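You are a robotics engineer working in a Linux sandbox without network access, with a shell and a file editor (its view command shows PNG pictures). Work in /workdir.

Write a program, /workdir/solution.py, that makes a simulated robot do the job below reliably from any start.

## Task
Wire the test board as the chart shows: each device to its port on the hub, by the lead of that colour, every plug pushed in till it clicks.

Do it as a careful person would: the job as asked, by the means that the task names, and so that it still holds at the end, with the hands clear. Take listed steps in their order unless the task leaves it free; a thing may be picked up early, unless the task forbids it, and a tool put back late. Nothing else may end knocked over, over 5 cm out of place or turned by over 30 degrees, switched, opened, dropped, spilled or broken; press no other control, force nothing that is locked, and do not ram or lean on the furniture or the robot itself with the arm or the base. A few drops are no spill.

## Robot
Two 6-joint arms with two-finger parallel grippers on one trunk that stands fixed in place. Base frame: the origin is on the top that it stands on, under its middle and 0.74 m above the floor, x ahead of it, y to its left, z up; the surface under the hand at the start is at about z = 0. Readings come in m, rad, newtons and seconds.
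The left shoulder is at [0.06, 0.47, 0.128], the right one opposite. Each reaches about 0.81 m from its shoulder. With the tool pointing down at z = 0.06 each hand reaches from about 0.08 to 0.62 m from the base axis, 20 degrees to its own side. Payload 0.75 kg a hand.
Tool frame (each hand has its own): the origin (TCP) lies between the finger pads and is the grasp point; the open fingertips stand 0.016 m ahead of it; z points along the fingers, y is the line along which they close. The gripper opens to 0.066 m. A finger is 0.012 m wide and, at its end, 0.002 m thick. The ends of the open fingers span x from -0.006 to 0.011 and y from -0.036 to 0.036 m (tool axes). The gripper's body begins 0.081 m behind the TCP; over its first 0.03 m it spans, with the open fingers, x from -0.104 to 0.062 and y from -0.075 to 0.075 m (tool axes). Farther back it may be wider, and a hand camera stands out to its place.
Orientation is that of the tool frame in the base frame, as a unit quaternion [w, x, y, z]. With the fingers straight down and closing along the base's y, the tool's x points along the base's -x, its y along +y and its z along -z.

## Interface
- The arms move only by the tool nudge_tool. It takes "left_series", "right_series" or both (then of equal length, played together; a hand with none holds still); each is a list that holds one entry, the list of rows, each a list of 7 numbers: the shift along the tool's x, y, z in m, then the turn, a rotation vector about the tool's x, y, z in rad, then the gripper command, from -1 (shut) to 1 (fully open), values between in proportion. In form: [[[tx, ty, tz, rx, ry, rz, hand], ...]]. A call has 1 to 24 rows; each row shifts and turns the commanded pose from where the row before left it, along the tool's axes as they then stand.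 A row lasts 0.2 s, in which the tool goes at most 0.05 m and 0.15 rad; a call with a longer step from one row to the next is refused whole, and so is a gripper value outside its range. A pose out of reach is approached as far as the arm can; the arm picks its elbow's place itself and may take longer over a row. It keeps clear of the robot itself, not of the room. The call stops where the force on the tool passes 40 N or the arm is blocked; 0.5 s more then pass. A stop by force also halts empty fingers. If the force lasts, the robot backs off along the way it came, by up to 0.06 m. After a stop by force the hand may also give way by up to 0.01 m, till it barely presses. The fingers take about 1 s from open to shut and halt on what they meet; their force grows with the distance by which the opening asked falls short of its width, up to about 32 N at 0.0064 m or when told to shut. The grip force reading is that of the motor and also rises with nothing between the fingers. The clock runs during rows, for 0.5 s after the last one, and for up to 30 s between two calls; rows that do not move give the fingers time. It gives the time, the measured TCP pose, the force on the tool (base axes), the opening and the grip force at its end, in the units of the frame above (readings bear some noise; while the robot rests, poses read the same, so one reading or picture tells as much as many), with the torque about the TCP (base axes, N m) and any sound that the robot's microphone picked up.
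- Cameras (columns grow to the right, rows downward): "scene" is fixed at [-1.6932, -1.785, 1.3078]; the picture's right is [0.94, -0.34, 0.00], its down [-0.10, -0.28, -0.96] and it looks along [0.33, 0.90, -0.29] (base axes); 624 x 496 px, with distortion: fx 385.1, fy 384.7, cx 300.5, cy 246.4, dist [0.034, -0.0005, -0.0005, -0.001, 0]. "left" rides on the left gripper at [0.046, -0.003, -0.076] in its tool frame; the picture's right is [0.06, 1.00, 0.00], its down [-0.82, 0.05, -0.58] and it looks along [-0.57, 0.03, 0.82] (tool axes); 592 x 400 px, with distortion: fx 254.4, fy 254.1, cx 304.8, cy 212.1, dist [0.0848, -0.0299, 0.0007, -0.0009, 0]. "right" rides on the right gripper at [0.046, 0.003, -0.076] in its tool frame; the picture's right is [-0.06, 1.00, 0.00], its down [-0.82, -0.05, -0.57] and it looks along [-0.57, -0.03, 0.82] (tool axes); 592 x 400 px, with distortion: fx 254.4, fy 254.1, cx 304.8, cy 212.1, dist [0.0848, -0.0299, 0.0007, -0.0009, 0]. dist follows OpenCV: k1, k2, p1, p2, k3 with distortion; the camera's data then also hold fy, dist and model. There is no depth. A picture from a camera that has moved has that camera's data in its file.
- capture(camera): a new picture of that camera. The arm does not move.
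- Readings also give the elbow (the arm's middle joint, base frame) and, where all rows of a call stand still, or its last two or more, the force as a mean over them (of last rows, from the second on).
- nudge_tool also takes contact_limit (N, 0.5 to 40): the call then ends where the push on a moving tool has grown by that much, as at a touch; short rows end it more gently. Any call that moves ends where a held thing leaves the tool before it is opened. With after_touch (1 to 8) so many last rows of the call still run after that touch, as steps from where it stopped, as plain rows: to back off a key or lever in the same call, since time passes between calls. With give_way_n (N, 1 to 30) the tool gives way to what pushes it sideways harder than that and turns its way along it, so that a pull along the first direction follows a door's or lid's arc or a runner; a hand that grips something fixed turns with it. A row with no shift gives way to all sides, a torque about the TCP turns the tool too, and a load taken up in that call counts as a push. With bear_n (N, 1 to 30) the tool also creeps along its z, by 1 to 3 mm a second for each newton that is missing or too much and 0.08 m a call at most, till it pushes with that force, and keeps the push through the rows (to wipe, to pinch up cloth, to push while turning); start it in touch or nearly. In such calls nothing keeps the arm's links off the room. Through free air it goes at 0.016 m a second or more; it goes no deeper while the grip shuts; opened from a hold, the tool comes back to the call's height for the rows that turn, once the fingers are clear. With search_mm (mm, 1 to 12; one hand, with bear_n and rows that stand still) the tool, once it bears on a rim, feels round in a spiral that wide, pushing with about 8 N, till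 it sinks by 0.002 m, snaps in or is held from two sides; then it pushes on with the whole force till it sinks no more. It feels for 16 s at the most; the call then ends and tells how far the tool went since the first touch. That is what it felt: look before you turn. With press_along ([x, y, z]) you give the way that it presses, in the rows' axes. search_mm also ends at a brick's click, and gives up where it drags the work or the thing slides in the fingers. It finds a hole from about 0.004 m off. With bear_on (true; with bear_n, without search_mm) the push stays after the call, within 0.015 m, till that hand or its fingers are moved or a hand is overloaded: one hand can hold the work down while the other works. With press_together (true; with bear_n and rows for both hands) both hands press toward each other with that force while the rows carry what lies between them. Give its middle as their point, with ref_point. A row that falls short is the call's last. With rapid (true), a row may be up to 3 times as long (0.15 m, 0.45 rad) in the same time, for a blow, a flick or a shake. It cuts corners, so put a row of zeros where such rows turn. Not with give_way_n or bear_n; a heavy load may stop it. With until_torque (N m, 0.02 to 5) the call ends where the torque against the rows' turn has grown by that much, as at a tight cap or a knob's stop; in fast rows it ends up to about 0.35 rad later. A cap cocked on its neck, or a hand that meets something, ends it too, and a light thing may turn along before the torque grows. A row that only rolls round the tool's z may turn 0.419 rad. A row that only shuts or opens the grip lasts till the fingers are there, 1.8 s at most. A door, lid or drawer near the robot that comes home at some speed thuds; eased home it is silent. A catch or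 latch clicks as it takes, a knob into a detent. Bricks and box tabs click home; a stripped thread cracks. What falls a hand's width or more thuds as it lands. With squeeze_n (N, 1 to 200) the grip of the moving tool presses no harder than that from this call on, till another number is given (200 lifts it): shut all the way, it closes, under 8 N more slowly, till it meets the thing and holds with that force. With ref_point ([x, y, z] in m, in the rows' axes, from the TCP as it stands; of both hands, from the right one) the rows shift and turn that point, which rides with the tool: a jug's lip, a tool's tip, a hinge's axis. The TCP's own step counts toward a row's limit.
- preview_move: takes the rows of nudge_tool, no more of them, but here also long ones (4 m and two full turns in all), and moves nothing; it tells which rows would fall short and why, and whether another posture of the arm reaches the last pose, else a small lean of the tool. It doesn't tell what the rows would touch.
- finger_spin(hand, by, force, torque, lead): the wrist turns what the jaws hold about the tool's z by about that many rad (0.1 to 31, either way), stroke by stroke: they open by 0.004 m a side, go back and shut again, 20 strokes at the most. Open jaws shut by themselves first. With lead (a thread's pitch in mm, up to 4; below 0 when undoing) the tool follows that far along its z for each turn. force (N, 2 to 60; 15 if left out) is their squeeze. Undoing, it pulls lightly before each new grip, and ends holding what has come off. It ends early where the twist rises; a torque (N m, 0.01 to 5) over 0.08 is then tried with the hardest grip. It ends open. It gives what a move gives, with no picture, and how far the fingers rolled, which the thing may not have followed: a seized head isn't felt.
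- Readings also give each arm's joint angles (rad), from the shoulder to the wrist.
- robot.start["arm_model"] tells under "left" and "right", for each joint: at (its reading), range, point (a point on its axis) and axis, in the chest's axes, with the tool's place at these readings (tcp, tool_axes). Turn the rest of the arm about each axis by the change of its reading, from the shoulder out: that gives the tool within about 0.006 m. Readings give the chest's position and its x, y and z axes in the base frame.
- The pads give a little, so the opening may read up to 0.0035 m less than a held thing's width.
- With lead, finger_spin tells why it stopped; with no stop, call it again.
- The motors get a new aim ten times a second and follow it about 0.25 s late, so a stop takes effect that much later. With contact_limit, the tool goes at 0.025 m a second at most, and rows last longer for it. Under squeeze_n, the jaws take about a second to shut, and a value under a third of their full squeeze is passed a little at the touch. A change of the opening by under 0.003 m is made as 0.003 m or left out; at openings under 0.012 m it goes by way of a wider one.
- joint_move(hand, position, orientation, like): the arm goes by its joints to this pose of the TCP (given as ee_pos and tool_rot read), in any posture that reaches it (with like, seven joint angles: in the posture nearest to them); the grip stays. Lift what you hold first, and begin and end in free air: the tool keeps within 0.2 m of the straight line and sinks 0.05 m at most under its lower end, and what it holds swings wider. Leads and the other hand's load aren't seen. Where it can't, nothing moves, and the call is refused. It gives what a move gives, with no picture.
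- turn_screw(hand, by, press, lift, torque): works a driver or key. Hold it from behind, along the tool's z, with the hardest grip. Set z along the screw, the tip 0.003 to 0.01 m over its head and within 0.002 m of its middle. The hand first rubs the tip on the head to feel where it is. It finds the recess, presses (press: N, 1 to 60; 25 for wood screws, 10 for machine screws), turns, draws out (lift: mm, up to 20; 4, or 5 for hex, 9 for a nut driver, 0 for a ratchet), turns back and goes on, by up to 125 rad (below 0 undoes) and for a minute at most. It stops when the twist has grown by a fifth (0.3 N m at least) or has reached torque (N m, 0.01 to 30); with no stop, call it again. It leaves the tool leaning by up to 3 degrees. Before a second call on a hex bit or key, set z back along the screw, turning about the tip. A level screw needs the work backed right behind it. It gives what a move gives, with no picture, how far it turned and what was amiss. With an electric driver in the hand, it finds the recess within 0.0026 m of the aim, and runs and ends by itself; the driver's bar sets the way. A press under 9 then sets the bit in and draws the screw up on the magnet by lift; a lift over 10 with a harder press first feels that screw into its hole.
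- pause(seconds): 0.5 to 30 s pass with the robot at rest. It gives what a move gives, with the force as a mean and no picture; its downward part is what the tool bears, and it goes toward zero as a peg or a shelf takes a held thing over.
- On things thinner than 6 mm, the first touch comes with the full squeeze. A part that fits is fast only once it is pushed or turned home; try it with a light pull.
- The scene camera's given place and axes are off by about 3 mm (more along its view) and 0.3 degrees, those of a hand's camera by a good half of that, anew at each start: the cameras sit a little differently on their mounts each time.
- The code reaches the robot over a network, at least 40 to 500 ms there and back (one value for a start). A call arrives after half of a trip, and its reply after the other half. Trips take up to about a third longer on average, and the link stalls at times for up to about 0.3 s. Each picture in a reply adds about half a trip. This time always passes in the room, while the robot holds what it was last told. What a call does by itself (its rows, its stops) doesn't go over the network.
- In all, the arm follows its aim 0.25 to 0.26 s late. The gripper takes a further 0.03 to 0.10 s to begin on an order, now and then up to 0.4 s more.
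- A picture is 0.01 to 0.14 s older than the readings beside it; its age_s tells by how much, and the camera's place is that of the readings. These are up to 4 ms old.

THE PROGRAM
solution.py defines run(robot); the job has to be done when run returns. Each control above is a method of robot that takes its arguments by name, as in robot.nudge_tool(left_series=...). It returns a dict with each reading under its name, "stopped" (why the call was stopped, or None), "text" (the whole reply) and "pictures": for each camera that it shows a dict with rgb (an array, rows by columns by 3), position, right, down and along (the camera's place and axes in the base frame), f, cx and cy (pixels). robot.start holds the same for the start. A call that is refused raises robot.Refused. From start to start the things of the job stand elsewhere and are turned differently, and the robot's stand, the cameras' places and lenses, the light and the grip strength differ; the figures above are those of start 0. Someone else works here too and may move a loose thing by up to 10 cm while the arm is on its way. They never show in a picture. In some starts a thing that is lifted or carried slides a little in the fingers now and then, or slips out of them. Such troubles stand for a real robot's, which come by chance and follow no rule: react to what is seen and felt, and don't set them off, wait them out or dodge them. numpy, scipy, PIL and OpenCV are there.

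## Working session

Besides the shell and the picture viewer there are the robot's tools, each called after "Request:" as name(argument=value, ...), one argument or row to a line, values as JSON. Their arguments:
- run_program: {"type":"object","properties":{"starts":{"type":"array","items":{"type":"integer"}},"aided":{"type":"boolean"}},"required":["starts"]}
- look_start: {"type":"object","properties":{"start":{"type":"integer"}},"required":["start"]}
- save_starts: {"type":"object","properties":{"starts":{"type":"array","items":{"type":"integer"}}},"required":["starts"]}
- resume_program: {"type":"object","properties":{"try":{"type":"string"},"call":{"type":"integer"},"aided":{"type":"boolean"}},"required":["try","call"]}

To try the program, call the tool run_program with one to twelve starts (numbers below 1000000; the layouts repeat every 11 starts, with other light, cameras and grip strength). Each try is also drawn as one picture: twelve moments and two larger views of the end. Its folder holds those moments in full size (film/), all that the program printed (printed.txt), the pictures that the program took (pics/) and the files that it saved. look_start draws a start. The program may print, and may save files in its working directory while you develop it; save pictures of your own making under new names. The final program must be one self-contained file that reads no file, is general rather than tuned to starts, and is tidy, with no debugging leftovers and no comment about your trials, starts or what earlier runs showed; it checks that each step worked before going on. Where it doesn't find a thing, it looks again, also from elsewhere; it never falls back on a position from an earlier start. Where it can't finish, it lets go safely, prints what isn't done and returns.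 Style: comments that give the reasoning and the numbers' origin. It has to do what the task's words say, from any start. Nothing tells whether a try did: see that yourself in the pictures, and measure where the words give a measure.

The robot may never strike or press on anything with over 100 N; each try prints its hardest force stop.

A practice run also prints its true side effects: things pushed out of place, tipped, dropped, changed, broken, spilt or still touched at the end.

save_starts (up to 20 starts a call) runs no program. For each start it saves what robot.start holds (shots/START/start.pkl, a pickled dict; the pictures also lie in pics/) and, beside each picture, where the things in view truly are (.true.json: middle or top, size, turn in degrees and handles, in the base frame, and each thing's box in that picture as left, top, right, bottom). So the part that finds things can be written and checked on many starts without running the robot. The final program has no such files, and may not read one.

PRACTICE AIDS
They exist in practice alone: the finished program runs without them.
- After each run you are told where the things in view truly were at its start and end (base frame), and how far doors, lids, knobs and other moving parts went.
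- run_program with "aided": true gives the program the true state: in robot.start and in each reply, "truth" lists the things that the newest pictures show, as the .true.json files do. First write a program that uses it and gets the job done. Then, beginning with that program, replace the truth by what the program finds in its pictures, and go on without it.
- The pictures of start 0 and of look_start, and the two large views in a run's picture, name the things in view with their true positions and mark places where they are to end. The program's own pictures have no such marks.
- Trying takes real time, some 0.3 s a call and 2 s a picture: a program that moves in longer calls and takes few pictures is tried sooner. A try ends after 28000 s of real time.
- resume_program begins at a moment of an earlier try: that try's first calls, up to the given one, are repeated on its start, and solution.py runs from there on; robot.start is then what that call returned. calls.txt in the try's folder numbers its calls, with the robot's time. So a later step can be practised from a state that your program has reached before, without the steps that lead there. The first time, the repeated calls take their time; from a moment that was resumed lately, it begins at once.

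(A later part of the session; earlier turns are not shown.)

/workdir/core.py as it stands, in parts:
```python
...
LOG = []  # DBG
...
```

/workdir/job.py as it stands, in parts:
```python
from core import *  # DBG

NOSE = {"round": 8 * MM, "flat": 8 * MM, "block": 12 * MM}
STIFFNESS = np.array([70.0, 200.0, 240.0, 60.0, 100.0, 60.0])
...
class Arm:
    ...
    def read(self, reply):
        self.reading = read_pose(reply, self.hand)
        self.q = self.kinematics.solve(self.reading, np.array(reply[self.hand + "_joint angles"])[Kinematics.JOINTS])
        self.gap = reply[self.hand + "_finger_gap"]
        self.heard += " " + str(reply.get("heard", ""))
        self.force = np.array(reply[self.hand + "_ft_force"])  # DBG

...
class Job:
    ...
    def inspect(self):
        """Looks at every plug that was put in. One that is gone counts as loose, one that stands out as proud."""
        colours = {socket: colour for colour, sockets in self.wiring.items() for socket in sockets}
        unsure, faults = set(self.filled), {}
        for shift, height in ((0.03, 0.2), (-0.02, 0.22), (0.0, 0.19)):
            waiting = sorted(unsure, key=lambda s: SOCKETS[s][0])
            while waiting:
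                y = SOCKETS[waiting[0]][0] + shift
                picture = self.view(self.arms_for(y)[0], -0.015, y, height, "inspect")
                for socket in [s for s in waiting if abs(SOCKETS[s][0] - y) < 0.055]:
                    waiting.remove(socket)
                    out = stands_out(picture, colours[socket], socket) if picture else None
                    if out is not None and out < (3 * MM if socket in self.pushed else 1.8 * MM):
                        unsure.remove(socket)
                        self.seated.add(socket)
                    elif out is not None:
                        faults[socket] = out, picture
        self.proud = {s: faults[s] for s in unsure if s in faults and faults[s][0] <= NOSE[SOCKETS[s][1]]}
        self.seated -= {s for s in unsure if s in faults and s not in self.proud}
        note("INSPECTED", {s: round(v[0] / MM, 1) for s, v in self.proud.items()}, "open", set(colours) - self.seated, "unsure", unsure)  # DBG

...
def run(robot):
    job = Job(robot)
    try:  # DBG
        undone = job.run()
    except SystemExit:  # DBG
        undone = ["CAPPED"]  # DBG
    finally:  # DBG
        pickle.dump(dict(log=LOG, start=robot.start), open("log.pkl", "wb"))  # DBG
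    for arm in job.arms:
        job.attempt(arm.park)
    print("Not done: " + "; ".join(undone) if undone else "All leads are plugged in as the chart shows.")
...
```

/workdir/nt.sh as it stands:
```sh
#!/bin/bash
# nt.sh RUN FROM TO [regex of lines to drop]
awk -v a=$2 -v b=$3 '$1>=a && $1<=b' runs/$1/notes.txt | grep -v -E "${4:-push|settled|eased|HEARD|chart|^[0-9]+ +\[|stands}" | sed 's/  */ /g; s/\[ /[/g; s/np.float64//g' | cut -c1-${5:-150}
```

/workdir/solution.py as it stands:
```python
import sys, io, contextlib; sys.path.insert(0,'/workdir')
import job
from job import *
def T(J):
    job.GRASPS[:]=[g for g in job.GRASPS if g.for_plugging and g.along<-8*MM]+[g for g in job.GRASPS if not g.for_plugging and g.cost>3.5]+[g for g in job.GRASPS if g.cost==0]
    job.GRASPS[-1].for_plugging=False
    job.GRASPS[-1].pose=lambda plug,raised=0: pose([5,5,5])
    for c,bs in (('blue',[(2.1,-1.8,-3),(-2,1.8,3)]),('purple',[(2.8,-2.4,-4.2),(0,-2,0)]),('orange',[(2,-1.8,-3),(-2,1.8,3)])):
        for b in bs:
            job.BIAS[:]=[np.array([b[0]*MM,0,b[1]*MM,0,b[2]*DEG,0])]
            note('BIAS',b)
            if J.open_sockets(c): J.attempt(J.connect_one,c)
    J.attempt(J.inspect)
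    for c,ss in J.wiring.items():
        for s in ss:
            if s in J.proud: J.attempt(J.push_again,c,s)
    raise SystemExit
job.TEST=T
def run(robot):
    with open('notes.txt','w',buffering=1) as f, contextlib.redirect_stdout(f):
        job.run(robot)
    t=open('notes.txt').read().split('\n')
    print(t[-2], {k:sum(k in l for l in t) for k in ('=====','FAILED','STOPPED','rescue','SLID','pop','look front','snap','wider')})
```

```bash
cd /workdir; ./nt.sh 022_start7 9 400 'again|settled|back|push |pushed|stands|chart|look|wider|seen|grip|^[0-9]+ +\[' 130; echo;  ./nt.sh 022_start10 9 400 'again|settled|back|push |pushed|stands|chart|look|wider|seen|grip|^[0-9]+ +\[' 130
```

```text
9 {'red': ('battery', 'POWER'), 'orange': ('lamp', 'LAMP'), 'yellow': ('drive', '2'), 'blue': ('arm', '1'), 'purple': ('sensor', '
9 BIAS (2.1, -1.8, -3)
11 ===== blue arm [-109.8 83.2 6.3 -0.4 -0. -0.7] 07:59:32
12 plan left [12. -9. 0. 28. 0.] clutter 0.0 plain 0.0 bend 1.96
13 held [-0.2 -0. 0.3 -0.4 0.1 0.3] 0.9 [-0.9 0. 1.7 0.3 -2.8 0.5] 0.93 
13 eased [-2. 0.4 -1.2 0.2 0.2 -0.7] [-1.1 -0.6 0.9]
13 eased [-1.6 0.2 -1.2 0.2 0.3 -0.7] [-1.1 0. 0.6]
13 eased [-1.7 -0. -1.2 0.4 0.7 -0.9] [0.7 -0.5 1.1]
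13 HEARD snap
13 eased [3.5 0.1 -2.9 0.2 0.7 -1.1] [-0.6 0.1 0. ]
13 BIAS (-2, 1.8, 3)
14 ===== blue 1 [-103. 25.8 6.4 1.3 -0.5 -46.8] 08:00:51
15 plan left [12. -9. 0. 28. 0.] clutter 0.0 plain 0.0 bend 1.6
16 held [0.1 -0.3 0.2 0.4 -0.1 0.4] 0.9 [-0. -0.2 0.5 0.2 -1. 0.3] 0.93 
16 HEARD snap
16 eased [-0.5 0.1 0.2 -0.6 -0.1 0. ] [-1.8 2.2 0.8]
16 BIAS (2.8, -2.4, -4.2)
17 ===== purple 4 [-59.6 -29.3 6.4 -0.2 -0.3 -3.4] 08:01:58
18 plan right [12. -9. 0. 28. 0.] clutter 0.0 plain 0.0 bend 1.31
19 held [-0.9 -0.4 0.4 -0.8 -0. 0.1] 0.91 [-1.4 -0.4 1.3 -0.9 -2.1 0.1] 0.94 
19 eased [-2.7 -0.1 -1.4 0.3 -0.2 0.1] [0.3 0.3 0.2]
19 STOPPED stopped in row 6 (right hand): the arm was blocked; the commanded pose is now the measured one [-27.6 -16.5 56.4]
19 eased [-2.4 -0. -1.4 0.2 -0. 0.1] [2. 5.6 4. ]
19 STOPPED stopped in row 6 (right hand): the arm was blocked; the commanded pose is now the measured one [-27.5 -16.4 56.1]
19 eased [-2.2 0.2 -1.7 0.4 0. 0.2] [4.5 6.7 3.3]
19 HEARD snap
19 eased [4.7 -0.4 -4.2 1.1 -0.5 0.1] [3.7 8.9 -1.8]
19 BIAS (0, -2, 0)
20 ===== purple sensor [-60.5 -90.6 6.6 1.1 -0.2 -12.7] 08:03:20
21 plan right [12. -9. 0. 28. 0.] clutter 0.0 plain 0.0 bend 1.99
22 held [-0.9 0.1 0.3 -1. -0.2 -0.3] 0.86 [-1.5 0.1 1.6 -1. -3.7 -0.3] 0.93 
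22 eased [-5.1 0.6 0.5 0.2 -0. -0.5] [3.4 3.7 0.6]
22 eased [-4.3 0.6 0.3 0.4 -0. -0.3] [1.4 3.9 2.5]
22 eased [-3.8 0.8 0.5 0.4 0. -0.3] [3. 4.8 1.2]
22 HEARD snap
22 eased [2.6 0.1 -2. 0.6 -0.4 -0.2] [6.2 4.5 -1.9]
22 BIAS (2, -1.8, -3)
26 ===== orange lamp [-150.2 -320.9 6.2 2.3 -1.1 -30.3] 08:05:56
27 plan right [12. -9. 0. 28. 0.] clutter 0.0 plain 0.0 bend 2.35
28 held [-1.1 0.4 0.3 -0.5 0.2 -0.2] 0.86 [-1.4 0.3 0.7 -0.5 -0.2 -0.2] 0.86 
28 eased [1.5 0.2 -0.9 1.4 0.1 0. ] [5.4 2.8 -3.6]
28 HEARD snap
28 eased [3. 0.2 -1.1 2.1 0.2 -0. ] [1. 1.5 2.7]
28 BIAS (-2, 1.8, 3)
30 ===== orange LAMP [-87. -238.6 6.6 -0.3 -0.3 12. ] 08:07:00
31 plan right [12. -9. 0. 28. 0.] clutter 0.0 plain 0.0 bend 1.77
32 held [-0.4 0.8 -0.2 -0.4 -0.5 -1.6] 0.86 [-0.6 0.8 0.5 -0.6 -3. -1.6] 0.93 
32 HEARD snap
32 eased [-0.9 0.5 0.4 0.2 -0. 0.2] [-0.6 1.3 -0.1]
37 INSPECTED {} open {'USB', 'POWER', 'drive', '2', 'camera', 'battery'} unsure set()

9 {'red': ('battery', 'POWER'), 'orange': ('lamp', 'LAMP'), 'yellow': ('drive', '2'), 'blue': ('arm', '1'), 'purple': ('sensor', '
9 BIAS (2.1, -1.8, -3)
13 ===== blue arm [-126.7 117.8 6.3 0.2 -0.3 -3. ] 07:59:58
14 plan left [12. -9. 0. 28. 0.] clutter 0.0 plain 0.0 bend 1.49
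15 held [-0.2 0.1 -0. -0.9 0.1 0.9] 0.86 [-0.5 0.1 0.5 -0.2 -1.1 1.1] 0.86 
15 eased [-1.8 0.2 -0.9 0.9 0.5 -0.3] [-3.4 3.9 -3.9]
15 STOPPED stopped in row 6 (left hand): the arm was blocked; the commanded pose is now the measured one [-26.7 181.8 57. ]
15 eased [-1.5 0. -0.8 1. 0.6 -0.2] [-0.4 1.6 -0.5]
15 STOPPED stopped in row 5 (left hand): the arm was blocked; the commanded pose is now the measured one [-26.5 181.8 57. ]
15 eased [-1.4 -0.1 -0.8 0.9 0.7 -0.6] [-1. 0.5 -1.4]
15 HEARD snap
15 eased [4.3 0.1 -3.3 0.6 0.7 -0.3] [0.5 -1.1 0.4]
15 BIAS (-2, 1.8, 3)
16 ===== blue 1 [-119. 54.3 6.3 1.6 -0.6 -54.7] 08:02:05
17 plan left [12. -9. 0. 28. 0.] clutter 0.0 plain 0.0 bend 0.96
18 held [-0.1 0.1 0.2 -0.1 -0. 0.3] 0.96 [-0.3 0.1 0.5 -0.1 -0.7 0.3] 0.96 
18 eased [-3.9 -0.3 0.5 -0.2 0.3 0. ] [4.2 -7.7 3.6]
18 HEARD snap
18 eased [0.1 -0.1 0.9 -0.3 0.4 0. ] [-4.2 5. -1.9]
18 BIAS (2.8, -2.4, -4.2)
19 ===== purple sensor [-73.9 -51.3 6.3 0.3 -0.3 4.6] 08:04:07
20 plan right [12. -9. 0. 28. 0.] clutter 0.0 plain 0.0 bend 2.09
21 held [-0.5 0.3 0.5 -0.6 0. 0.6] 0.94 [-0.8 0.3 1.1 -0.6 -1.6 0.7] 0.94 
21 eased [-2.7 -0.7 -2. 0.1 0.3 0. ] [0.1 -0.1 0.3]
21 eased [-2.5 -0.7 -1.7 0.5 0.6 -0.2] [-1.8 -1. -2.5]
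21 eased [-1.3 -0.3 -1.9 0.5 0.6 -0.3] [-0.4 -0.7 -0.4]
21 HEARD snap
21 eased [4.3 -0.9 -4. 0.7 0.2 -0.3] [-1.3 0.5 -0.5]
21 BIAS (0, -2, 0)
22 ===== purple 4 [-73.6 1. 6.1 -1.6 -1.3 52.6] 08:05:40
23 plan right [12. -9. 0. 28. 0.] clutter 0.0 plain 0.0 bend 1.61
24 held [-0.6 -0.4 0.4 0.2 0.1 -0.2] 0.84 [-1.1 -0.4 1.5 0.5 -2.1 -0.2] 0.96 
24 eased [-11.1 0.9 -0.4 0.2 0.2 0. ] [-1. 0.9 0.4]
26 held [-1. -0.1 -1. -0.5 -0.8 -0. ] 0.93 [-0.8 -0.1 -1. -0.4 -2.6 0.1] 0.94 
26 HEARD snap
26 eased [2.6 -1.2 -1.6 0.1 -0.3 1. ] [3.3 2.6 -0.6]
26 BIAS (2, -1.8, -3)
29 ===== orange LAMP [-50.5 -347.9 6.6 -0.7 -0.6 22.1] 08:08:28
30 plan right [20. -9. 0. 28. 0.] clutter 0.0 plain 0.0 bend 2.04
31 held [-1.4 -0.6 -0.2 -0.1 -0.2 -0.7] 0.96 [-1.6 -0.6 0.2 -0. -0.8 -0.7] 0.97 
31 eased [-1.9 -0.1 1.8 -0.1 0.6 -0.3] [-1.2 -1.8 -1.9]
31 eased [-1.7 0.2 1.8 -0.1 0.7 -0.3] [-1.5 -1. -0.7]
31 eased [-0.8 0.3 2.3 -0.1 0.7 -0.4] [1.9 2.3 -1.9]
31 eased [-0.1 0.2 0.6 -0.4 1.1 -0.4] [1.7 2.7 0.4]
31 eased [0.8 0. 1.9 -0.5 1.1 -0.3] [1.9 1.3 -3. ]
33 held [2.2 -0.1 0.2 0.5 1.2 -0.3] 0.97 [2.8 -0.1 -1.4 0.6 5.5 -0.3] 1.0 
33 eased [-1.1 -0.5 -0.2 -0.4 0.3 0.1] [-1.2 -0.4 0.6]
33 eased [-0.1 -0.2 -0.4 -0.5 0.4 0.2] [0.7 1. 0.3]
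33 eased [1.2 -0.1 -0.6 -0.4 0.4 0.3] [-0.6 -0.5 -0.7]
33 HEARD snap
33 eased [3.4 -0.3 -3.7 -0.5 0.7 0.7] [1.8 1.4 -0.3]
33 BIAS (-2, 1.8, 3)
35 ===== orange lamp [-65.9 -311.8 6.5 1. -0.8 -52.4] 08:11:30
36 plan right [28. -9. 0. 28. 0.] clutter 0.0 plain 0.0 bend 2.51
37 held [-0.4 -0.9 0.3 -0.3 -0.3 0.9] 0.76 [-1.3 -1. 2.2 -0.3 -3. 0.9] 0.88 
37 HEARD snap
37 eased [-0. -0.2 2.1 1. -0. -0.6] [-0.4 -1. 1.7]
42 INSPECTED {} open {'drive', '2', 'POWER', 'battery', 'camera', 'USB'} unsure set()
```

```bash
cd /workdir && python - <<'E'
import glob,re,numpy as np
A=[];B=[]
for f in sorted(glob.glob('runs/021_*/notes.txt')+glob.glob('runs/014_start[012]/notes.txt')):
    L=open(f).read().split('\n')
    for i,l in enumerate(L):
        if '=====' in l: s=l.split()[3]
        v=lambda l: [float(x) for x in re.findall(r'\[([^\]]*)\]',l)[0].split()]
        if ' push 12' in l or ' push 11' in l: p=v(l)
        if 'HEARD snap' in l and 'eased' in L[i+2]: A.append(v(L[i+2])); B.append(p)
np.set_printoptions(precision=2,suppress=True)
for a in (A,B): a=np.array(a); print(len(a),a.mean(0),a.std(0),a.min(0)[:3],a.max(0)[:3])
E
```

```text
120 [ 1.05  0.07 -0.29 -0.02 -0.18 -0.01] [0.4  0.37 0.46 0.6  0.32 0.34] [ 0.2 -0.7 -1.5] [2.2 0.9 1.1]
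120 [-6.94  0.04 -0.24 -0.01  0.05  0.01] [1.34 0.43 0.38 0.19 0.16 0.16] [-10.2  -1.4  -2. ] [-4.2  1.   0.6]
```

```bash
cd /workdir && python - <<'E'
s=open('job.py').read()
def rep(a,b):
    global s
    assert a in s,a
    s=s.replace(a,b)
rep('height, "inspect")','height, tag="inspect")')
rep('''    try:  # DBG
        undone = job.run()
    except SystemExit:  # DBG
        undone = ["CAPPED"]  # DBG
    finally:  # DBG
        pickle.dump(dict(log=LOG, start=robot.start), open("log.pkl", "wb"))  # DBG
''','''    undone = job.run()
''')
open('job.py','w').write(s)
E
cat > build.py <<'E'
import re,sys
core,job=open('core.py').read(),open('job.py').read()
s=core.rstrip('\n')+'\n\n\n'+job.replace('from core import *  # DBG\n\n','')
if sys.argv[1]=='clean':
    s='\n'.join(l for l in s.split('\n') if not l.endswith('# DBG'))
    s=re.sub(r', tag=("[a-z]*"|tag)','',s)
    s=re.sub(r'\n{4,}','\n\n\n',s).rstrip('\n')+'\n'
else:
    s+='''
import contextlib
plain_run=run
def run(robot):
    with open('notes.txt','w',buffering=1) as f, contextlib.redirect_stdout(f):
        try: plain_run(robot)
        except SystemExit: print('CAPPED')
        finally: pickle.dump(dict(log=LOG, start=robot.start), open("log.pkl", "wb"))
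    t=open('notes.txt').read().split('\\n')
    print(t[-2], {k:n for k in ('=====','FAILED','STOPPED','rescue','SLID','pop','look front','snap','put down','tow ') if (n:=sum(k in l for l in t))})
'''
    if len(sys.argv)>2: s+=open(sys.argv[2]).read()
open('solution.py','w').write(s); compile(s,'solution.py','exec'); print(len(s.split('\n')),'lines')
E
python build.py clean; python -m pyflakes solution.py 2>&1 | head; grep -n "tag\|note(\|LOG" solution.py; python build.py debug
```

```text
1334 lines
python3.13: No module named pyflakes
1393 lines
```

Request:
run_program(
  starts=[12,14,4,10,11,13,23,25,26,16],
  aided=true,
)

```text
start 12: the program ran to its end; ended at 935 s after 642 calls; force stops 0; side effects: none; picture: runs/023_start12/film.png
truly, at the start (base frame, m): red lead middle [0.053, 0.274, 0.003]; yellow plug middle [0.127, 0.2, 0.007], turned -84.0 degrees; yellow plug middle [0.133, 0.139, 0.007], turned -84.0 degrees; blue plug middle [0.204, 0.149, 0.007], turned -119.0 degrees; blue plug middle [0.175, 0.094, 0.007], turned -119.0 degrees; purple lead middle [0.123, -0.039, 0.003]; purple plug middle [0.223, -0.017, 0.007], turned -95.0 degrees; purple plug middle [0.218, -0.079, 0.007], turned -95.0 degrees; white lead middle [0.052, -0.21, 0.003]; orange plug middle [0.214, -0.158, 0.007], turned -69.0 degrees; orange plug middle [0.236, -0.216, 0.007], turned -69.0 degrees; wiring chart middle [0.515, -0.134, 0.133], turned -91.0 degrees
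truly, at the end (base frame, m): red lead middle [0.201, 0.225, 0.027]; red plug middle [0.281, 0.33, 0.04], turned -90.0 degrees; yellow lead middle [0.199, 0.152, 0.024]; yellow plug middle [0.283, 0.252, 0.04], turned -90.0 degrees; blue lead middle [0.209, 0.099, 0.022]; blue plug middle [0.283, 0.182, 0.04], turned -90.0 degrees; purple lead middle [0.193, -0.099, 0.023]; purple plug middle [0.283, -0.182, 0.04], turned -90.0 degrees; white lead middle [0.194, -0.169, 0.021]; white plug middle [0.281, -0.085, 0.04], turned -90.0 degrees; white plug middle [0.281, -0.252, 0.04], turned -90.0 degrees; orange lead middle [0.207, -0.233, 0.021]; orange plug middle [0.281, -0.119, 0.04], turned -90.0 degrees; orange plug middle [0.281, -0.324, 0.04], turned -90.0 degrees; wiring chart middle [0.515, -0.134, 0.133], turned -91.0 degrees
All leads are plugged in as the chart shows. {'=====': 13, 'look front': 12, 'snap': 12, 'put down': 1, 'tow ': 1}

start 14: the program ran to its end; ended at 713 s after 429 calls; force stops 0; side effects: none; picture: runs/023_start14/film.png
truly, at the start (base frame, m): red lead middle [0.042, 0.211, 0.003]; red plug middle [0.137, 0.247, 0.007], turned -87.0 degrees; red plug middle [0.14, 0.185, 0.007], turned -87.0 degrees; yellow lead middle [0.13, 0.079, 0.003]; yellow plug middle [0.219, 0.131, 0.007], turned -77.0 degrees; yellow plug middle [0.233, 0.071, 0.007], turned -77.0 degrees; blue lead middle [0.121, -0.021, 0.003]; blue plug middle [0.215, 0.02, 0.007], turned -83.0 degrees; blue plug middle [0.223, -0.041, 0.007], turned -83.0 degrees; purple lead middle [0.125, -0.117, 0.003]; purple plug middle [0.228, -0.123, 0.007], turned -111.0 degrees; purple plug middle [0.206, -0.181, 0.007], turned -111.0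 degrees; white lead middle [0.137, -0.307, 0.003]; white plug middle [0.231, -0.282, 0.007], turned -93.0 degrees; white plug middle [0.228, -0.344, 0.007], turned -93.0 degrees; orange lead middle [-0.026, -0.318, 0.003]
truly, at the end (base frame, m): red lead middle [0.201, 0.125, 0.027]; red plug middle [0.281, 0.23, 0.04], turned -90.0 degrees; red plug middle [0.281, 0.019, 0.04], turned -90.0 degrees; yellow lead middle [0.199, 0.053, 0.024]; yellow plug middle [0.283, 0.152, 0.04], turned -90.0 degrees; yellow plug middle [0.283, -0.049, 0.04], turned -90.0 degrees; blue lead middle [0.227, -0.004, 0.044]; blue plug middle [0.282, 0.081, 0.04], turned -87.0 degrees; blue plug middle [0.283, -0.015, 0.04], turned -90.0 degrees; purple lead middle [0.193, -0.199, 0.023]; purple plug middle [0.283, -0.117, 0.04], turned -90.0 degrees; purple plug middle [0.283, -0.282, 0.04], turned -90.0 degrees; white lead middle [0.195, -0.268, 0.021]; white plug middle [0.281, -0.185, 0.04], turned -90.0 degrees; white plug middle [0.281, -0.352, 0.04], turned -90.0 degrees; orange lead middle [0.199, -0.321, 0.027]
All leads are plugged in as the chart shows. {'=====': 14, 'SLID': 1, 'look front': 13, 'snap': 12, 'put down': 2, 'tow ': 1}

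start 4: the program ran to its end; ended at 696 s after 334 calls; force stops 0; side effects: none; picture: runs/023_start4/film.png
truly, at the start (base frame, m): red lead middle [0.355, 0.307, 0.003]; red plug middle [0.456, 0.321, 0.007], turned -100.0 degrees; red plug middle [0.445, 0.26, 0.007], turned -100.0 degrees; yellow lead middle [0.255, 0.152, 0.003]; yellow plug middle [0.356, 0.175, 0.007], turned -95.0 degrees; yellow plug middle [0.351, 0.113, 0.007], turned -95.0 degrees; blue lead middle [0.249, -0.014, 0.004]; blue plug middle [0.348, 0.014, 0.007], turned -92.0 degrees; blue plug middle [0.347, -0.048, 0.007], turned -92.0 degrees; purple lead middle [0.35, -0.038, 0.003]; purple plug middle [0.448, -0.005, 0.007], turned -89.0 degrees; purple plug middle [0.449, -0.067, 0.007], turned -89.0 degrees; white lead middle [0.263, -0.172, 0.003]; white plug middle [0.361, -0.198, 0.007], turned -123.0 degrees; white plug middle [0.328, -0.25, 0.007], turned -123.0 degrees; orange lead middle [0.281, -0.373, 0.003]
truly, at the end (base frame, m): red lead middle [0.4, 0.175, 0.028]; red plug middle [0.481, 0.28, 0.04], turned -90.0 degrees; yellow lead middle [0.399, 0.102, 0.025]; yellow plug middle [0.483, 0.202, 0.04], turned -90.0 degrees; yellow plug middle [0.483, 0.001, 0.04], turned -90.0 degrees; blue lead middle [0.388, 0.084, 0.021]; blue plug middle [0.483, 0.132, 0.04], turned -90.0 degrees; purple lead middle [0.392, -0.15, 0.025]; purple plug middle [0.483, -0.067, 0.04], turned -90.0 degrees; purple plug middle [0.483, -0.232, 0.04], turned -90.0 degrees; white lead middle [0.394, -0.218, 0.021]; white plug middle [0.481, -0.135, 0.04], turned -90.0 degrees; white plug middle [0.481, -0.302, 0.04], turned -90.0 degrees; orange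 lead middle [0.4, -0.271, 0.025]; orange plug middle [0.481, -0.169, 0.04], turned -90.0 degrees; orange plug middle [0.481, -0.374, 0.04], turned -90.0 degrees
All leads are plugged in as the chart shows. {'=====': 13, 'FAILED': 1, 'look front': 12, 'snap': 12}

start 10: the program ran to its end; ended at 725 s after 363 calls; force stops 0; side effects: none; picture: runs/023_start10/film.png
truly, at the start (base frame, m): red lead middle [0.205, 0.238, 0.003]; red plug middle [0.307, 0.247, 0.007], turned -103.0 degrees; red plug middle [0.293, 0.187, 0.007], turned -103.0 degrees; yellow lead middle [0.191, 0.107, 0.003]; yellow plug middle [0.293, 0.124, 0.007], turned -98.0 degrees; yellow plug middle [0.285, 0.063, 0.007], turned -97.0 degrees; blue lead middle [0.17, -0.009, 0.003]; blue plug middle [0.27, 0.018, 0.007], turned -92.0 degrees; blue plug middle [0.267, -0.044, 0.007], turned -92.0 degrees; purple lead middle [0.222, -0.128, 0.003]; purple plug middle [0.317, -0.089, 0.007], turned -86.0 degrees; purple plug middle [0.322, -0.151, 0.007], turned -86.0 degrees; white lead middle [0.259, -0.257, 0.003]; white plug middle [0.357, -0.23, 0.007], turned -93.0 degrees; white plug middle [0.354, -0.292, 0.007], turned -93.0 degrees; orange lead middle [0.266, -0.513, 0.003]
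truly, at the end (base frame, m): red lead middle [0.3, 0.125, 0.028]; red plug middle [0.381, 0.23, 0.04], turned -90.0 degrees; yellow lead middle [0.299, 0.051, 0.025]; yellow plug middle [0.383, 0.152, 0.04], turned -89.0 degrees; blue lead middle [0.288, 0.034, 0.021]; blue plug middle [0.383, 0.082, 0.04], turned -90.0 degrees; purple lead middle [0.292, -0.2, 0.026]; purple plug middle [0.383, -0.282, 0.04], turned -90.0 degrees; white lead middle [0.294, -0.268, 0.021]; white plug middle [0.381, -0.352, 0.04], turned -90.0 degrees; orange lead middle [0.299, -0.321, 0.026]; orange plug middle [0.381, -0.219, 0.04], turned -90.0 degrees; orange plug middle [0.381, -0.424, 0.041], turned -91.0 degrees
All leads are plugged in as the chart shows. {'=====': 13, 'rescue': 2, 'look front': 12, 'snap': 12, 'put down': 1}

start 11: the program ran to its end; ended at 611 s after 358 calls; force stops 0; side effects: none; picture: runs/023_start11/film.png
truly, at the start (base frame, m): red lead middle [0.204, 0.33, 0.003]; red plug middle [0.302, 0.359, 0.007], turned -91.0 degrees; red plug middle [0.3, 0.297, 0.007], turned -91.0 degrees; blue lead middle [0.206, 0.113, 0.003]; blue plug middle [0.3, 0.17, 0.007], turned -97.0 degrees; blue plug middle [0.292, 0.108, 0.007], turned -97.0 degrees; purple lead middle [0.117, -0.026, 0.003]; purple plug middle [0.219, -0.042, 0.007], turned -116.0 degrees; purple plug middle [0.192, -0.098, 0.007], turned -116.0 degrees; white lead middle [0.205, -0.144, 0.003]; white plug middle [0.284, -0.072, 0.007], turned -77.0 degrees; white plug middle [0.298, -0.132, 0.007], turned -77.0 degrees; orange lead middle [0.16, -0.324, 0.003]; orange plug middle [0.261, -0.329, 0.007], turned -111.0 degrees; orange plug middle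 [0.239, -0.387, 0.007], turned -111.0 degrees; wiring chart middle [0.577, -0.059, 0.133], turned -88.0 degrees
truly, at the end (base frame, m): red lead middle [0.25, 0.225, 0.027]; red plug middle [0.33, 0.33, 0.04], turned -90.0 degrees; yellow lead middle [0.249, 0.152, 0.025]; yellow plug middle [0.333, 0.252, 0.04], turned -90.0 degrees; blue lead middle [0.246, 0.106, 0.021]; blue plug middle [0.333, 0.182, 0.04], turned -90.0 degrees; purple lead middle [0.243, -0.099, 0.023]; purple plug middle [0.333, -0.017, 0.04], turned -90.0 degrees; purple plug middle [0.333, -0.182, 0.04], turned -90.0 degrees; white lead middle [0.246, -0.178, 0.021]; white plug middle [0.331, -0.085, 0.04], turned -90.0 degrees; white plug middle [0.331, -0.252, 0.04], turned -90.0 degrees; orange lead middle [0.253, -0.225, 0.022]; orange plug middle [0.331, -0.119, 0.041], turned -90.0 degrees; orange plug middle [0.331, -0.324, 0.04], turned -91.0 degrees
All leads are plugged in as the chart shows. {'=====': 13, 'look front': 12, 'snap': 12, 'put down': 1}

start 13: the program ran to its end; ended at 711 s after 339 calls; force stops 0; side effects: none; picture: runs/023_start13/film.png
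truly, at the start (base frame, m): red lead middle [0.173, 0.322, 0.004]; red plug middle [0.277, 0.314, 0.007], turned -81.0 degrees; yellow lead middle [0.166, 0.284, 0.004]; yellow plug middle [0.267, 0.255, 0.007], turned -119.0 degrees; yellow plug middle [0.231, 0.208, 0.007], turned -122.0 degrees; blue lead middle [0.242, 0.178, 0.003]; blue plug middle [0.344, 0.213, 0.007], turned -116.0 degrees; blue plug middle [0.317, 0.157, 0.007], turned -116.0 degrees; purple lead middle [0.205, -0.047, 0.003]; purple plug middle [0.3, -0.007, 0.007], turned -85.0 degrees; purple plug middle [0.305, -0.069, 0.007], turned -85.0 degrees; white lead middle [0.174, -0.128, 0.003]; white plug middle [0.273, -0.105, 0.007], turned -94.0 degrees; white plug middle [0.268, -0.167, 0.007], turned -94.0 degrees; orange lead middle [0.185, -0.228, 0.003]; orange plug middle [0.285, -0.248, 0.007], turned -119.0 degrees
truly, at the end (base frame, m): red lead middle [0.3, 0.275, 0.029]; red plug middle [0.381, 0.38, 0.041], turned -90.0 degrees; yellow lead middle [0.299, 0.202, 0.025]; yellow plug middle [0.383, 0.302, 0.04], turned -90.0 degrees; blue plug middle [0.383, 0.232, 0.04], turned -90.0 degrees; purple lead middle [0.294, -0.049, 0.021]; purple plug middle [0.383, 0.033, 0.04], turned -90.0 degrees; purple plug middle [0.383, -0.132, 0.04], turned -90.0 degrees; white lead middle [0.294, -0.119, 0.022]; white plug middle [0.381, -0.035, 0.04], turned -90.0 degrees; white plug middle [0.381, -0.202, 0.04], turned -90.0 degrees; orange lead middle [0.299, -0.171, 0.026]; orange plug middle [0.381, -0.069, 0.04], turned -90.0 degrees; orange plug middle [0.381, -0.274, 0.04], turned -90.0 degrees
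All leads are plugged in as the chart shows. {'=====': 13, 'rescue': 1, 'look front': 12, 'snap': 12, 'put down': 1}

start 23: the program ran to its end; ended at 1001 s after 613 calls; force stops 0; side effects: none; picture: runs/023_start23/film.png
truly, at the start (base frame, m): blue plug middle [0.204, 0.149, 0.007], turned -119.0 degrees; purple lead middle [0.123, -0.039, 0.003]; purple plug middle [0.223, -0.017, 0.007], turned -95.0 degrees; purple plug middle [0.218, -0.079, 0.007], turned -95.0 degrees; white lead middle [0.052, -0.21, 0.003]; white plug middle [0.15, -0.184, 0.007], turned -93.0 degrees; white plug middle [0.147, -0.246, 0.007], turned -93.0 degrees; orange lead middle [0.176, -0.257, 0.003]; orange plug middle [0.214, -0.158, 0.007], turned -69.0 degrees; orange plug middle [0.236, -0.216, 0.007], turned -69.0 degrees; wiring chart middle [0.515, -0.134, 0.133], turned -91.0 degrees
truly, at the end (base frame, m): red lead middle [0.201, 0.224, 0.027]; red plug middle [0.281, 0.33, 0.041], turned -89.0 degrees; yellow lead middle [0.199, 0.151, 0.024]; yellow plug middle [0.283, 0.252, 0.04], turned -88.0 degrees; blue lead middle [0.209, 0.099, 0.022]; blue plug middle [0.283, 0.182, 0.04], turned -90.0 degrees; purple lead middle [0.193, -0.1, 0.025]; purple plug middle [0.283, -0.182, 0.041], turned -90.0 degrees; white lead middle [0.194, -0.169, 0.021]; white plug middle [0.281, -0.085, 0.04], turned -90.0 degrees; white plug middle [0.281, -0.252, 0.04], turned -90.0 degrees; orange lead middle [0.208, -0.233, 0.022]; orange plug middle [0.281, -0.119, 0.04], turned -90.0 degrees; orange plug middle [0.281, -0.324, 0.04], turned -90.0 degrees; wiring chart middle [0.515, -0.134, 0.133], turned -91.0 degrees
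All leads are plugged in as the chart shows. {'=====': 13, 'look front': 12, 'snap': 12, 'put down': 1, 'tow ': 1}

start 25: the program ran to its end; ended at 977 s after 464 calls; force stops 1, the hardest at 40 N; side effects: none; picture: runs/023_start25/film.png
truly, at the start (base frame, m): red lead middle [0.042, 0.211, 0.003]; red plug middle [0.137, 0.247, 0.007], turned -87.0 degrees; red plug middle [0.14, 0.185, 0.007], turned -87.0 degrees; yellow lead middle [0.13, 0.079, 0.003]; yellow plug middle [0.22, 0.131, 0.007], turned -77.0 degrees; yellow plug middle [0.233, 0.07, 0.007], turned -77.0 degrees; blue lead middle [0.121, -0.022, 0.003]; blue plug middle [0.215, 0.02, 0.007], turned -83.0 degrees; blue plug middle [0.223, -0.041, 0.007], turned -83.0 degrees; purple lead middle [0.125, -0.117, 0.003]; purple plug middle [0.228, -0.123, 0.007], turned -111.0 degrees; purple plug middle [0.206, -0.181, 0.007], turned -111.0 degrees; white lead middle [0.137, -0.307, 0.003]; white plug middle [0.231, -0.282, 0.007], turned -93.0 degrees; white plug middle [0.228, -0.344, 0.007], turned -93.0 degrees; orange lead middle [-0.026, -0.318, 0.003]
truly, at the end (base frame, m): red lead middle [0.201, 0.125, 0.027]; red plug middle [0.281, 0.23, 0.041], turned -89.0 degrees; red plug middle [0.281, 0.019, 0.04], turned -90.0 degrees; yellow lead middle [0.199, 0.052, 0.024]; yellow plug middle [0.283, 0.152, 0.04], turned -90.0 degrees; yellow plug middle [0.283, -0.049, 0.04], turned -90.0 degrees; blue lead middle [0.223, -0.003, 0.041]; blue plug middle [0.282, 0.081, 0.04], turned -87.0 degrees; blue plug middle [0.283, -0.015, 0.04], turned -90.0 degrees; purple lead middle [0.193, -0.198, 0.022]; purple plug middle [0.283, -0.117, 0.04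], turned -89.0 degrees; purple plug middle [0.283, -0.282, 0.04], turned -91.0 degrees; white lead middle [0.195, -0.267, 0.02]; white plug middle [0.281, -0.185, 0.04], turned -90.0 degrees; white plug middle [0.281, -0.352, 0.04], turned -92.0 degrees; orange lead middle [0.199, -0.322, 0.027]
All leads are plugged in as the chart shows. {'=====': 15, 'STOPPED': 1, 'SLID': 1, 'look front': 15, 'snap': 12, 'put down': 3, 'tow ': 1}

start 26: the program ran to its end; ended at 829 s after 386 calls; force stops 0; side effects: none; picture: runs/023_start26/film.png
truly, at the start (base frame, m): red lead middle [0.355, 0.307, 0.003]; red plug middle [0.445, 0.26, 0.007], turned -100.0 degrees; yellow lead middle [0.255, 0.152, 0.003]; yellow plug middle [0.356, 0.175, 0.007], turned -95.0 degrees; yellow plug middle [0.351, 0.113, 0.007], turned -95.0 degrees; blue lead middle [0.249, -0.014, 0.004]; blue plug middle [0.348, 0.014, 0.007], turned -92.0 degrees; blue plug middle [0.347, -0.048, 0.007], turned -92.0 degrees; purple lead middle [0.35, -0.038, 0.003]; purple plug middle [0.449, -0.067, 0.007], turned -89.0 degrees; white lead middle [0.263, -0.172, 0.003]; white plug middle [0.361, -0.198, 0.007], turned -123.0 degrees; white plug middle [0.328, -0.25, 0.007], turned -123.0 degrees; orange lead middle [0.281, -0.373, 0.003]; orange plug middle [0.379, -0.347, 0.007], turned -93.0 degrees; orange plug middle [0.376, -0.409, 0.007], turned -93.0 degrees
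truly, at the end (base frame, m): red lead middle [0.4, 0.175, 0.029]; red plug middle [0.481, 0.28, 0.04], turned -90.0 degrees; yellow lead middle [0.399, 0.102, 0.024]; yellow plug middle [0.483, 0.202, 0.04], turned -90.0 degrees; blue plug middle [0.483, 0.132, 0.04], turned -90.0 degrees; purple lead middle [0.393, -0.15, 0.025]; purple plug middle [0.483, -0.232, 0.04], turned -90.0 degrees; white lead middle [0.394, -0.218, 0.021]; white plug middle [0.481, -0.135, 0.04], turned -90.0 degrees; white plug middle [0.481, -0.302, 0.04], turned -90.0 degrees; orange lead middle [0.4, -0.271, 0.025]; orange plug middle [0.481, -0.374, 0.04], turned -90.0 degrees
All leads are plugged in as the chart shows. {'=====': 13, 'FAILED': 1, 'look front': 12, 'snap': 12}

start 16: the program ran to its end; ended at 679 s after 326 calls; force stops 0; side effects: none; picture: runs/023_start16/film.png
truly, at the start (base frame, m): red lead middle [0.137, 0.321, 0.003]; red plug middle [0.221, 0.378, 0.007], turned -74.0 degrees; red plug middle [0.238, 0.318, 0.007], turned -74.0 degrees; yellow lead middle [0.158, 0.205, 0.003]; yellow plug middle [0.25, 0.251, 0.007], turned -81.0 degrees; yellow plug middle [0.26, 0.19, 0.007], turned -81.0 degrees; blue lead middle [0.155, 0.083, 0.003]; blue plug middle [0.25, 0.121, 0.007], turned -85.0 degrees; blue plug middle [0.255, 0.059, 0.007], turned -85.0 degrees; purple lead middle [0.12, -0.039, 0.003]; purple plug middle [0.219, -0.011, 0.007], turned -92.0 degrees; purple plug middle [0.218, -0.073, 0.007], turned -92.0 degrees; white lead middle [0.155, -0.172, 0.003]; white plug middle [0.245, -0.123, 0.007], turned -79.0 degrees; white plug middle [0.256, -0.184, 0.007], turned -79.0 degrees; orange lead middle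 [0.137, -0.288, 0.003]
truly, at the end (base frame, m): red lead middle [0.251, 0.275, 0.024]; red plug middle [0.331, 0.38, 0.04], turned -90.0 degrees; red plug middle [0.331, 0.169, 0.04], turned -90.0 degrees; yellow lead middle [0.25, 0.202, 0.022]; yellow plug middle [0.333, 0.302, 0.04], turned -90.0 degrees; yellow plug middle [0.333, 0.101, 0.04], turned -90.0 degrees; blue lead middle [0.237, 0.184, 0.023]; blue plug middle [0.333, 0.232, 0.04], turned -90.0 degrees; blue plug middle [0.333, 0.135, 0.04], turned -90.0 degrees; purple lead middle [0.244, -0.049, 0.021]; purple plug middle [0.333, 0.033, 0.04], turned -90.0 degrees; purple plug middle [0.333, -0.132, 0.04], turned -90.0 degrees; white lead middle [0.243, -0.118, 0.023]; white plug middle [0.331, -0.035, 0.04], turned -90.0 degrees; white plug middle [0.331, -0.202, 0.04], turned -90.0 degrees; orange lead middle [0.249, -0.171, 0.026]
All leads are plugged in as the chart shows. {'=====': 12, 'look front': 12, 'snap': 12}
```

```bash
cd /workdir; cp solution.py old/solution_023_debug.py; ls runs/023_start25/film | tail -4; ./nt.sh 023_start25 9 400 'again|settled|back|push |pushed|stands|chart|look|wider|seen|grip|^[0-9]+ +\[|HEARD|off ' 130
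```

```text
08_534s.png
09_746s.png
10_875s.png
11_977s.png
9 {'red': ('battery', 'POWER'), 'orange': ('lamp', 'LAMP'), 'yellow': ('drive', '2'), 'blue': ('arm', '1'), 'purple': ('sensor', '
16 ===== blue arm [-81.1 120.2 6.6 0.1 -0.4 6.3] 08:20:45
17 plan left [12. -1. 0. 28. 0.] clutter 0.0 plain 0.0 bend 1.68
18 held [0.1 -0.1 0.4 -0.3 0.2 0.5] 0.94 [0.1 -0.1 0.5 -0.3 0.5 0.4] 0.94 
18 eased [1.2 -0.1 -0.5 -0.8 0.3 -0.8] [-3.4 6.9 -2.2]
19 ===== blue 1 [-67.6 62.8 6.3 1.3 -0.6 -31.1] 08:22:03
20 plan right [12. -1. 0. 28. 0.] clutter 0.0 plain 0.0 bend 1.35
21 held [-1. 1.2 0.4 0. 0.2 0.1] 0.91 [-1.2 1.1 0.8 0. -0.1 0.2] 0.9 
21 eased [1.7 -0.4 -0.2 0.3 -0.2 -0.5] [-3.4 -8.1 -3.1]
22 ===== yellow drive [-77. 230.5 6.5 -0.6 -0.5 12.2] 08:23:31
23 plan left [20. -1. 0. 28. 0.] clutter 0.0 plain 0.0 bend 2.02
24 held [0.4 -0.1 -0.2 -0.7 -0. -0.4] 1.0 [0.5 -0.1 -0.4 -0.7 0.4 -0.4] 1.0 
24 eased [0.4 -0.1 -0.2 -1.4 -0.1 0.3] [-1.1 0.3 3.3]
25 ===== yellow 2 [-59.7 172.3 6.9 -0.1 -0.2 -13. ] 08:24:45
26 plan right [28. -5. 0. 28. 0.] clutter 0.1 plain 0.2 bend 1.65
27 held [-1. 1.3 0.4 -0.3 -0.3 -0.7] 0.99 [-1.5 1.2 1.5 -0.5 -1.8 -0.7] 1.0 
27 eased [1.5 -0.2 0.1 0.2 0.3 -0.2] [-2.8 -5.2 1. ]
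28 ===== red battery [-157.9 346.9 6.5 0.4 -0.5 2.2] 08:27:14
29 plan left [12. -1. 0. 28. 0.] clutter 0.0 plain 0.0 bend 2.2
30 held [0. -0.1 -0.1 -0.3 -0.1 0.1] 0.99 [0. -0.1 -0.2 -0.2 -0.3 0.1] 0.99 
30 eased [0.9 -0.2 0.8 -1. -0.2 0.2] [-2.8 4.1 -0.3]
32 ===== red POWER [-133.5 248.7 6.4 1.2 -1. -62.1] 08:28:26
33 plan left [12. -1. 0. 28. 0.] clutter 0.0 plain 0.0 bend 1.38
34 held [-0.5 -0.4 -0.5 0.2 -0. 0.4] 0.99 [-0.3 -0.4 -1. 0.2 1.3 0.4] 0.97 
34 eased [0.5 -0.3 -0.1 -0.9 -0.1 -0.2] [-2.5 6. -3.3]
35 ===== white camera [-66.7 -244. 6.5 -0.2 -0.4 -2.9] 08:31:03
36 plan right [20. -1. 0. 28. 0.] clutter 0.0 plain 0.0 bend 2.56
37 held [-0.3 1.2 -0.2 -0.2 -0.4 0.1] 0.84 [-0.5 1.2 -0.4 -0.1 -4.7 0.1] 0.68 
37 eased [1.1 -0.8 1.1 0.4 -0.4 -0.2] [1.9 1.4 -5.2]
38 ===== white USB [-61.5 -183.5 6.6 -0.7 -0.4 7.1] 08:32:13
39 plan right [20. -1. 0. 28. 0.] clutter 0.0 plain 0.0 bend 2.12
40 held [-0.2 1.2 0.1 -0. -0.2 0.6] 1.0 [-0.2 1.2 0.3 -0. -0.8 0.6] 1.0 
40 eased [1.5 -1. 0.4 0.3 -0.2 -0. ] [-0.6 -0.7 -1.2]
41 ===== purple 4 [-68. -22.1 6.5 1.6 -0.6 -18.9] 08:33:12
42 plan right [12. -1. 0. 28. 0.] clutter 0.0 plain 0.0 bend 1.82
43 held [-0.7 0.9 0.5 -0.3 -0. 1.1] 0.93 [-1. 0.9 1.3 -0.5 -2. 1.2] 0.97 
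43 eased [1.6 -0.7 -0.4 0.5 -0.2 -0.7] [2. 2.7 2.5]
44 ===== purple sensor [-88.6 -81.4 6.9 1.3 -0.2 -25.4] 08:34:16
45 plan right [12. -9. 0. 21. 0.] clutter 0.01 plain 0.07 bend 2.33
46 held [-1.2 0.9 0.8 0. 0.5 0.6] 0.81 [-2.6 0.8 3.3 -0.3 -3.8 0.5] 0.96 SLID
46 put down [-90. -182. 7.] 0.18
47 ===== purple sensor [-91.9 -186. 6.5 1.7 -0.8 -42.4] 08:35:15
48 plan right [20. -1. 0. 28. 0.] clutter 0.0 plain 0.0 bend 2.41
49 held [-1. 1. 0.2 -0.5 0.8 -0. ] 0.97 [-1. 1. 0.1 -0.5 1.9 -0.1] 0.97 
49 eased [-4.5 -0.4 1. 0.4 -0.1 -0.2] [1.1 -0.3 -0.1]
49 eased [-2.6 -0.4 0.8 0.5 -0. 0.1] [1. 0.2 0. ]
49 eased [-0.9 -0.6 0.7 0.7 -0.1 -0.1] [4.1 -0.6 -6. ]
49 eased [2.3 -0.5 0.1 0.7 -0. -0. ] [3.3 0.3 -1.3]
50 ===== orange LAMP [-223.2 -190.4 6.4 -0.3 -0.2 -2.4] 08:37:46
51 plan right [12. -1. 0. 28. 0.] clutter 0.0 plain 0.0 bend 2.16
51 tow [-225.4 -252.4 6.5 -0.4 0.1 -2.6] [-145.4 147.6 110. 0. -0.5 60. ]
52 put down [-150. -52.4 7. ] 0.15
56 ===== orange lamp [-200.6 -140.8 6.4 0.9 -0.5 -32.3] 08:40:54
57 plan right [12. -1. 0. 28. 0.] clutter 0.0 plain 0.0 bend 2.57
58 held [-1.2 0.8 0.4 -0.2 0.7 0.7] 0.68 [-1.4 0.8 0.2 -0. 3.4 0.6] 0.65 
58 eased [0.4 -0.3 1.4 0.4 -0.7 -0.4] [4.8 1.2 -3.6]
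60 ===== orange LAMP [-156.2 -90.9 6.7 -0.1 -0.6 84.1] 08:42:13
61 plan right [4. 2. 0. 28. 0.] clutter 0.09 plain 0.14 bend 2.09
62 held [-1.1 0.5 -0.8 0.6 -0.3 1.6] 0.56 [1.1 0.9 -3.4 -0.6 -11.6 0.3] 0.59 
62 eased [0.7 -3.5 0.5 -0.1 0.5 -1.2] [-2.8 -3. 0. ]
62 eased [1.1 -3.6 0.7 -0.2 0.8 -1.6] [-3.3 -3.5 0.6]
62 eased [0.6 -3.6 0.7 -0.2 1. -1.8] [-1.7 -1.8 0.7]
62 eased [0.6 -3.8 0.8 -0.3 1.2 -1.8] [-2.8 -4.5 -0.1]
62 eased [1.1 -3.6 1.9 -0.4 1.4 -1.8] [-0.9 -2.8 -0.9]
64 held [-1.4 -0.4 -0.6 1. -0.3 1.1] 0.49 [-0.2 -0.2 -1.8 0.4 -9.5 0.5] 0.49 
64 eased [0.8 -2.7 0.5 0.1 0.8 -1.2] [-2.5 -2.3 -1.4]
64 eased [1.1 -2.3 0.7 0.4 1.1 -1.6] [0.6 0.5 1.2]
64 STOPPED stopped in row 3 (right hand): the force on the tool passed its limit at 40 N (the readings are from after the stop); t
64 eased [1.1 -2.1 0.8 0.5 1.2 -1.8] [-0.3 -0.5 0.4]
64 eased [0.5 -1.6 0.9 0.3 1.4 -2.1] [-2.1 -3.7 1. ]
64 eased [1.3 -1. 1.9 0.5 1.6 -2.6] [-3.4 -3.7 -0.2]
65 put down [-90. -139. 7.] 0.56
67 ===== orange LAMP [-108.5 -130.1 7.1 -1.4 1.1 59.2] 08:45:54
68 plan right [12. 2. 0. 28. 0.] clutter 0.0 plain 0.01 bend 2.16
69 held [0.6 0.7 -0.4 0.2 1.1 -0.1] 0.9 [1. 0.8 -2.3 -0. 8.4 -0.2] 0.94 
69 eased [-2.1 -0.3 0.3 0.2 0. -0. ] [0.1 1. 1.6]
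69 eased [-2. -0.4 0.1 0.2 0.1 0.1] [1. 1. 2.4]
69 eased [0.2 -0.5 0.2 0.6 0.1 0. ] [1.5 -0.7 -1.8]
69 eased [3.5 -0.3 -1.8 0.5 0.2 0.2] [-0.4 -0.7 1.9]
75 INSPECTED {} open set() unsure set()
```

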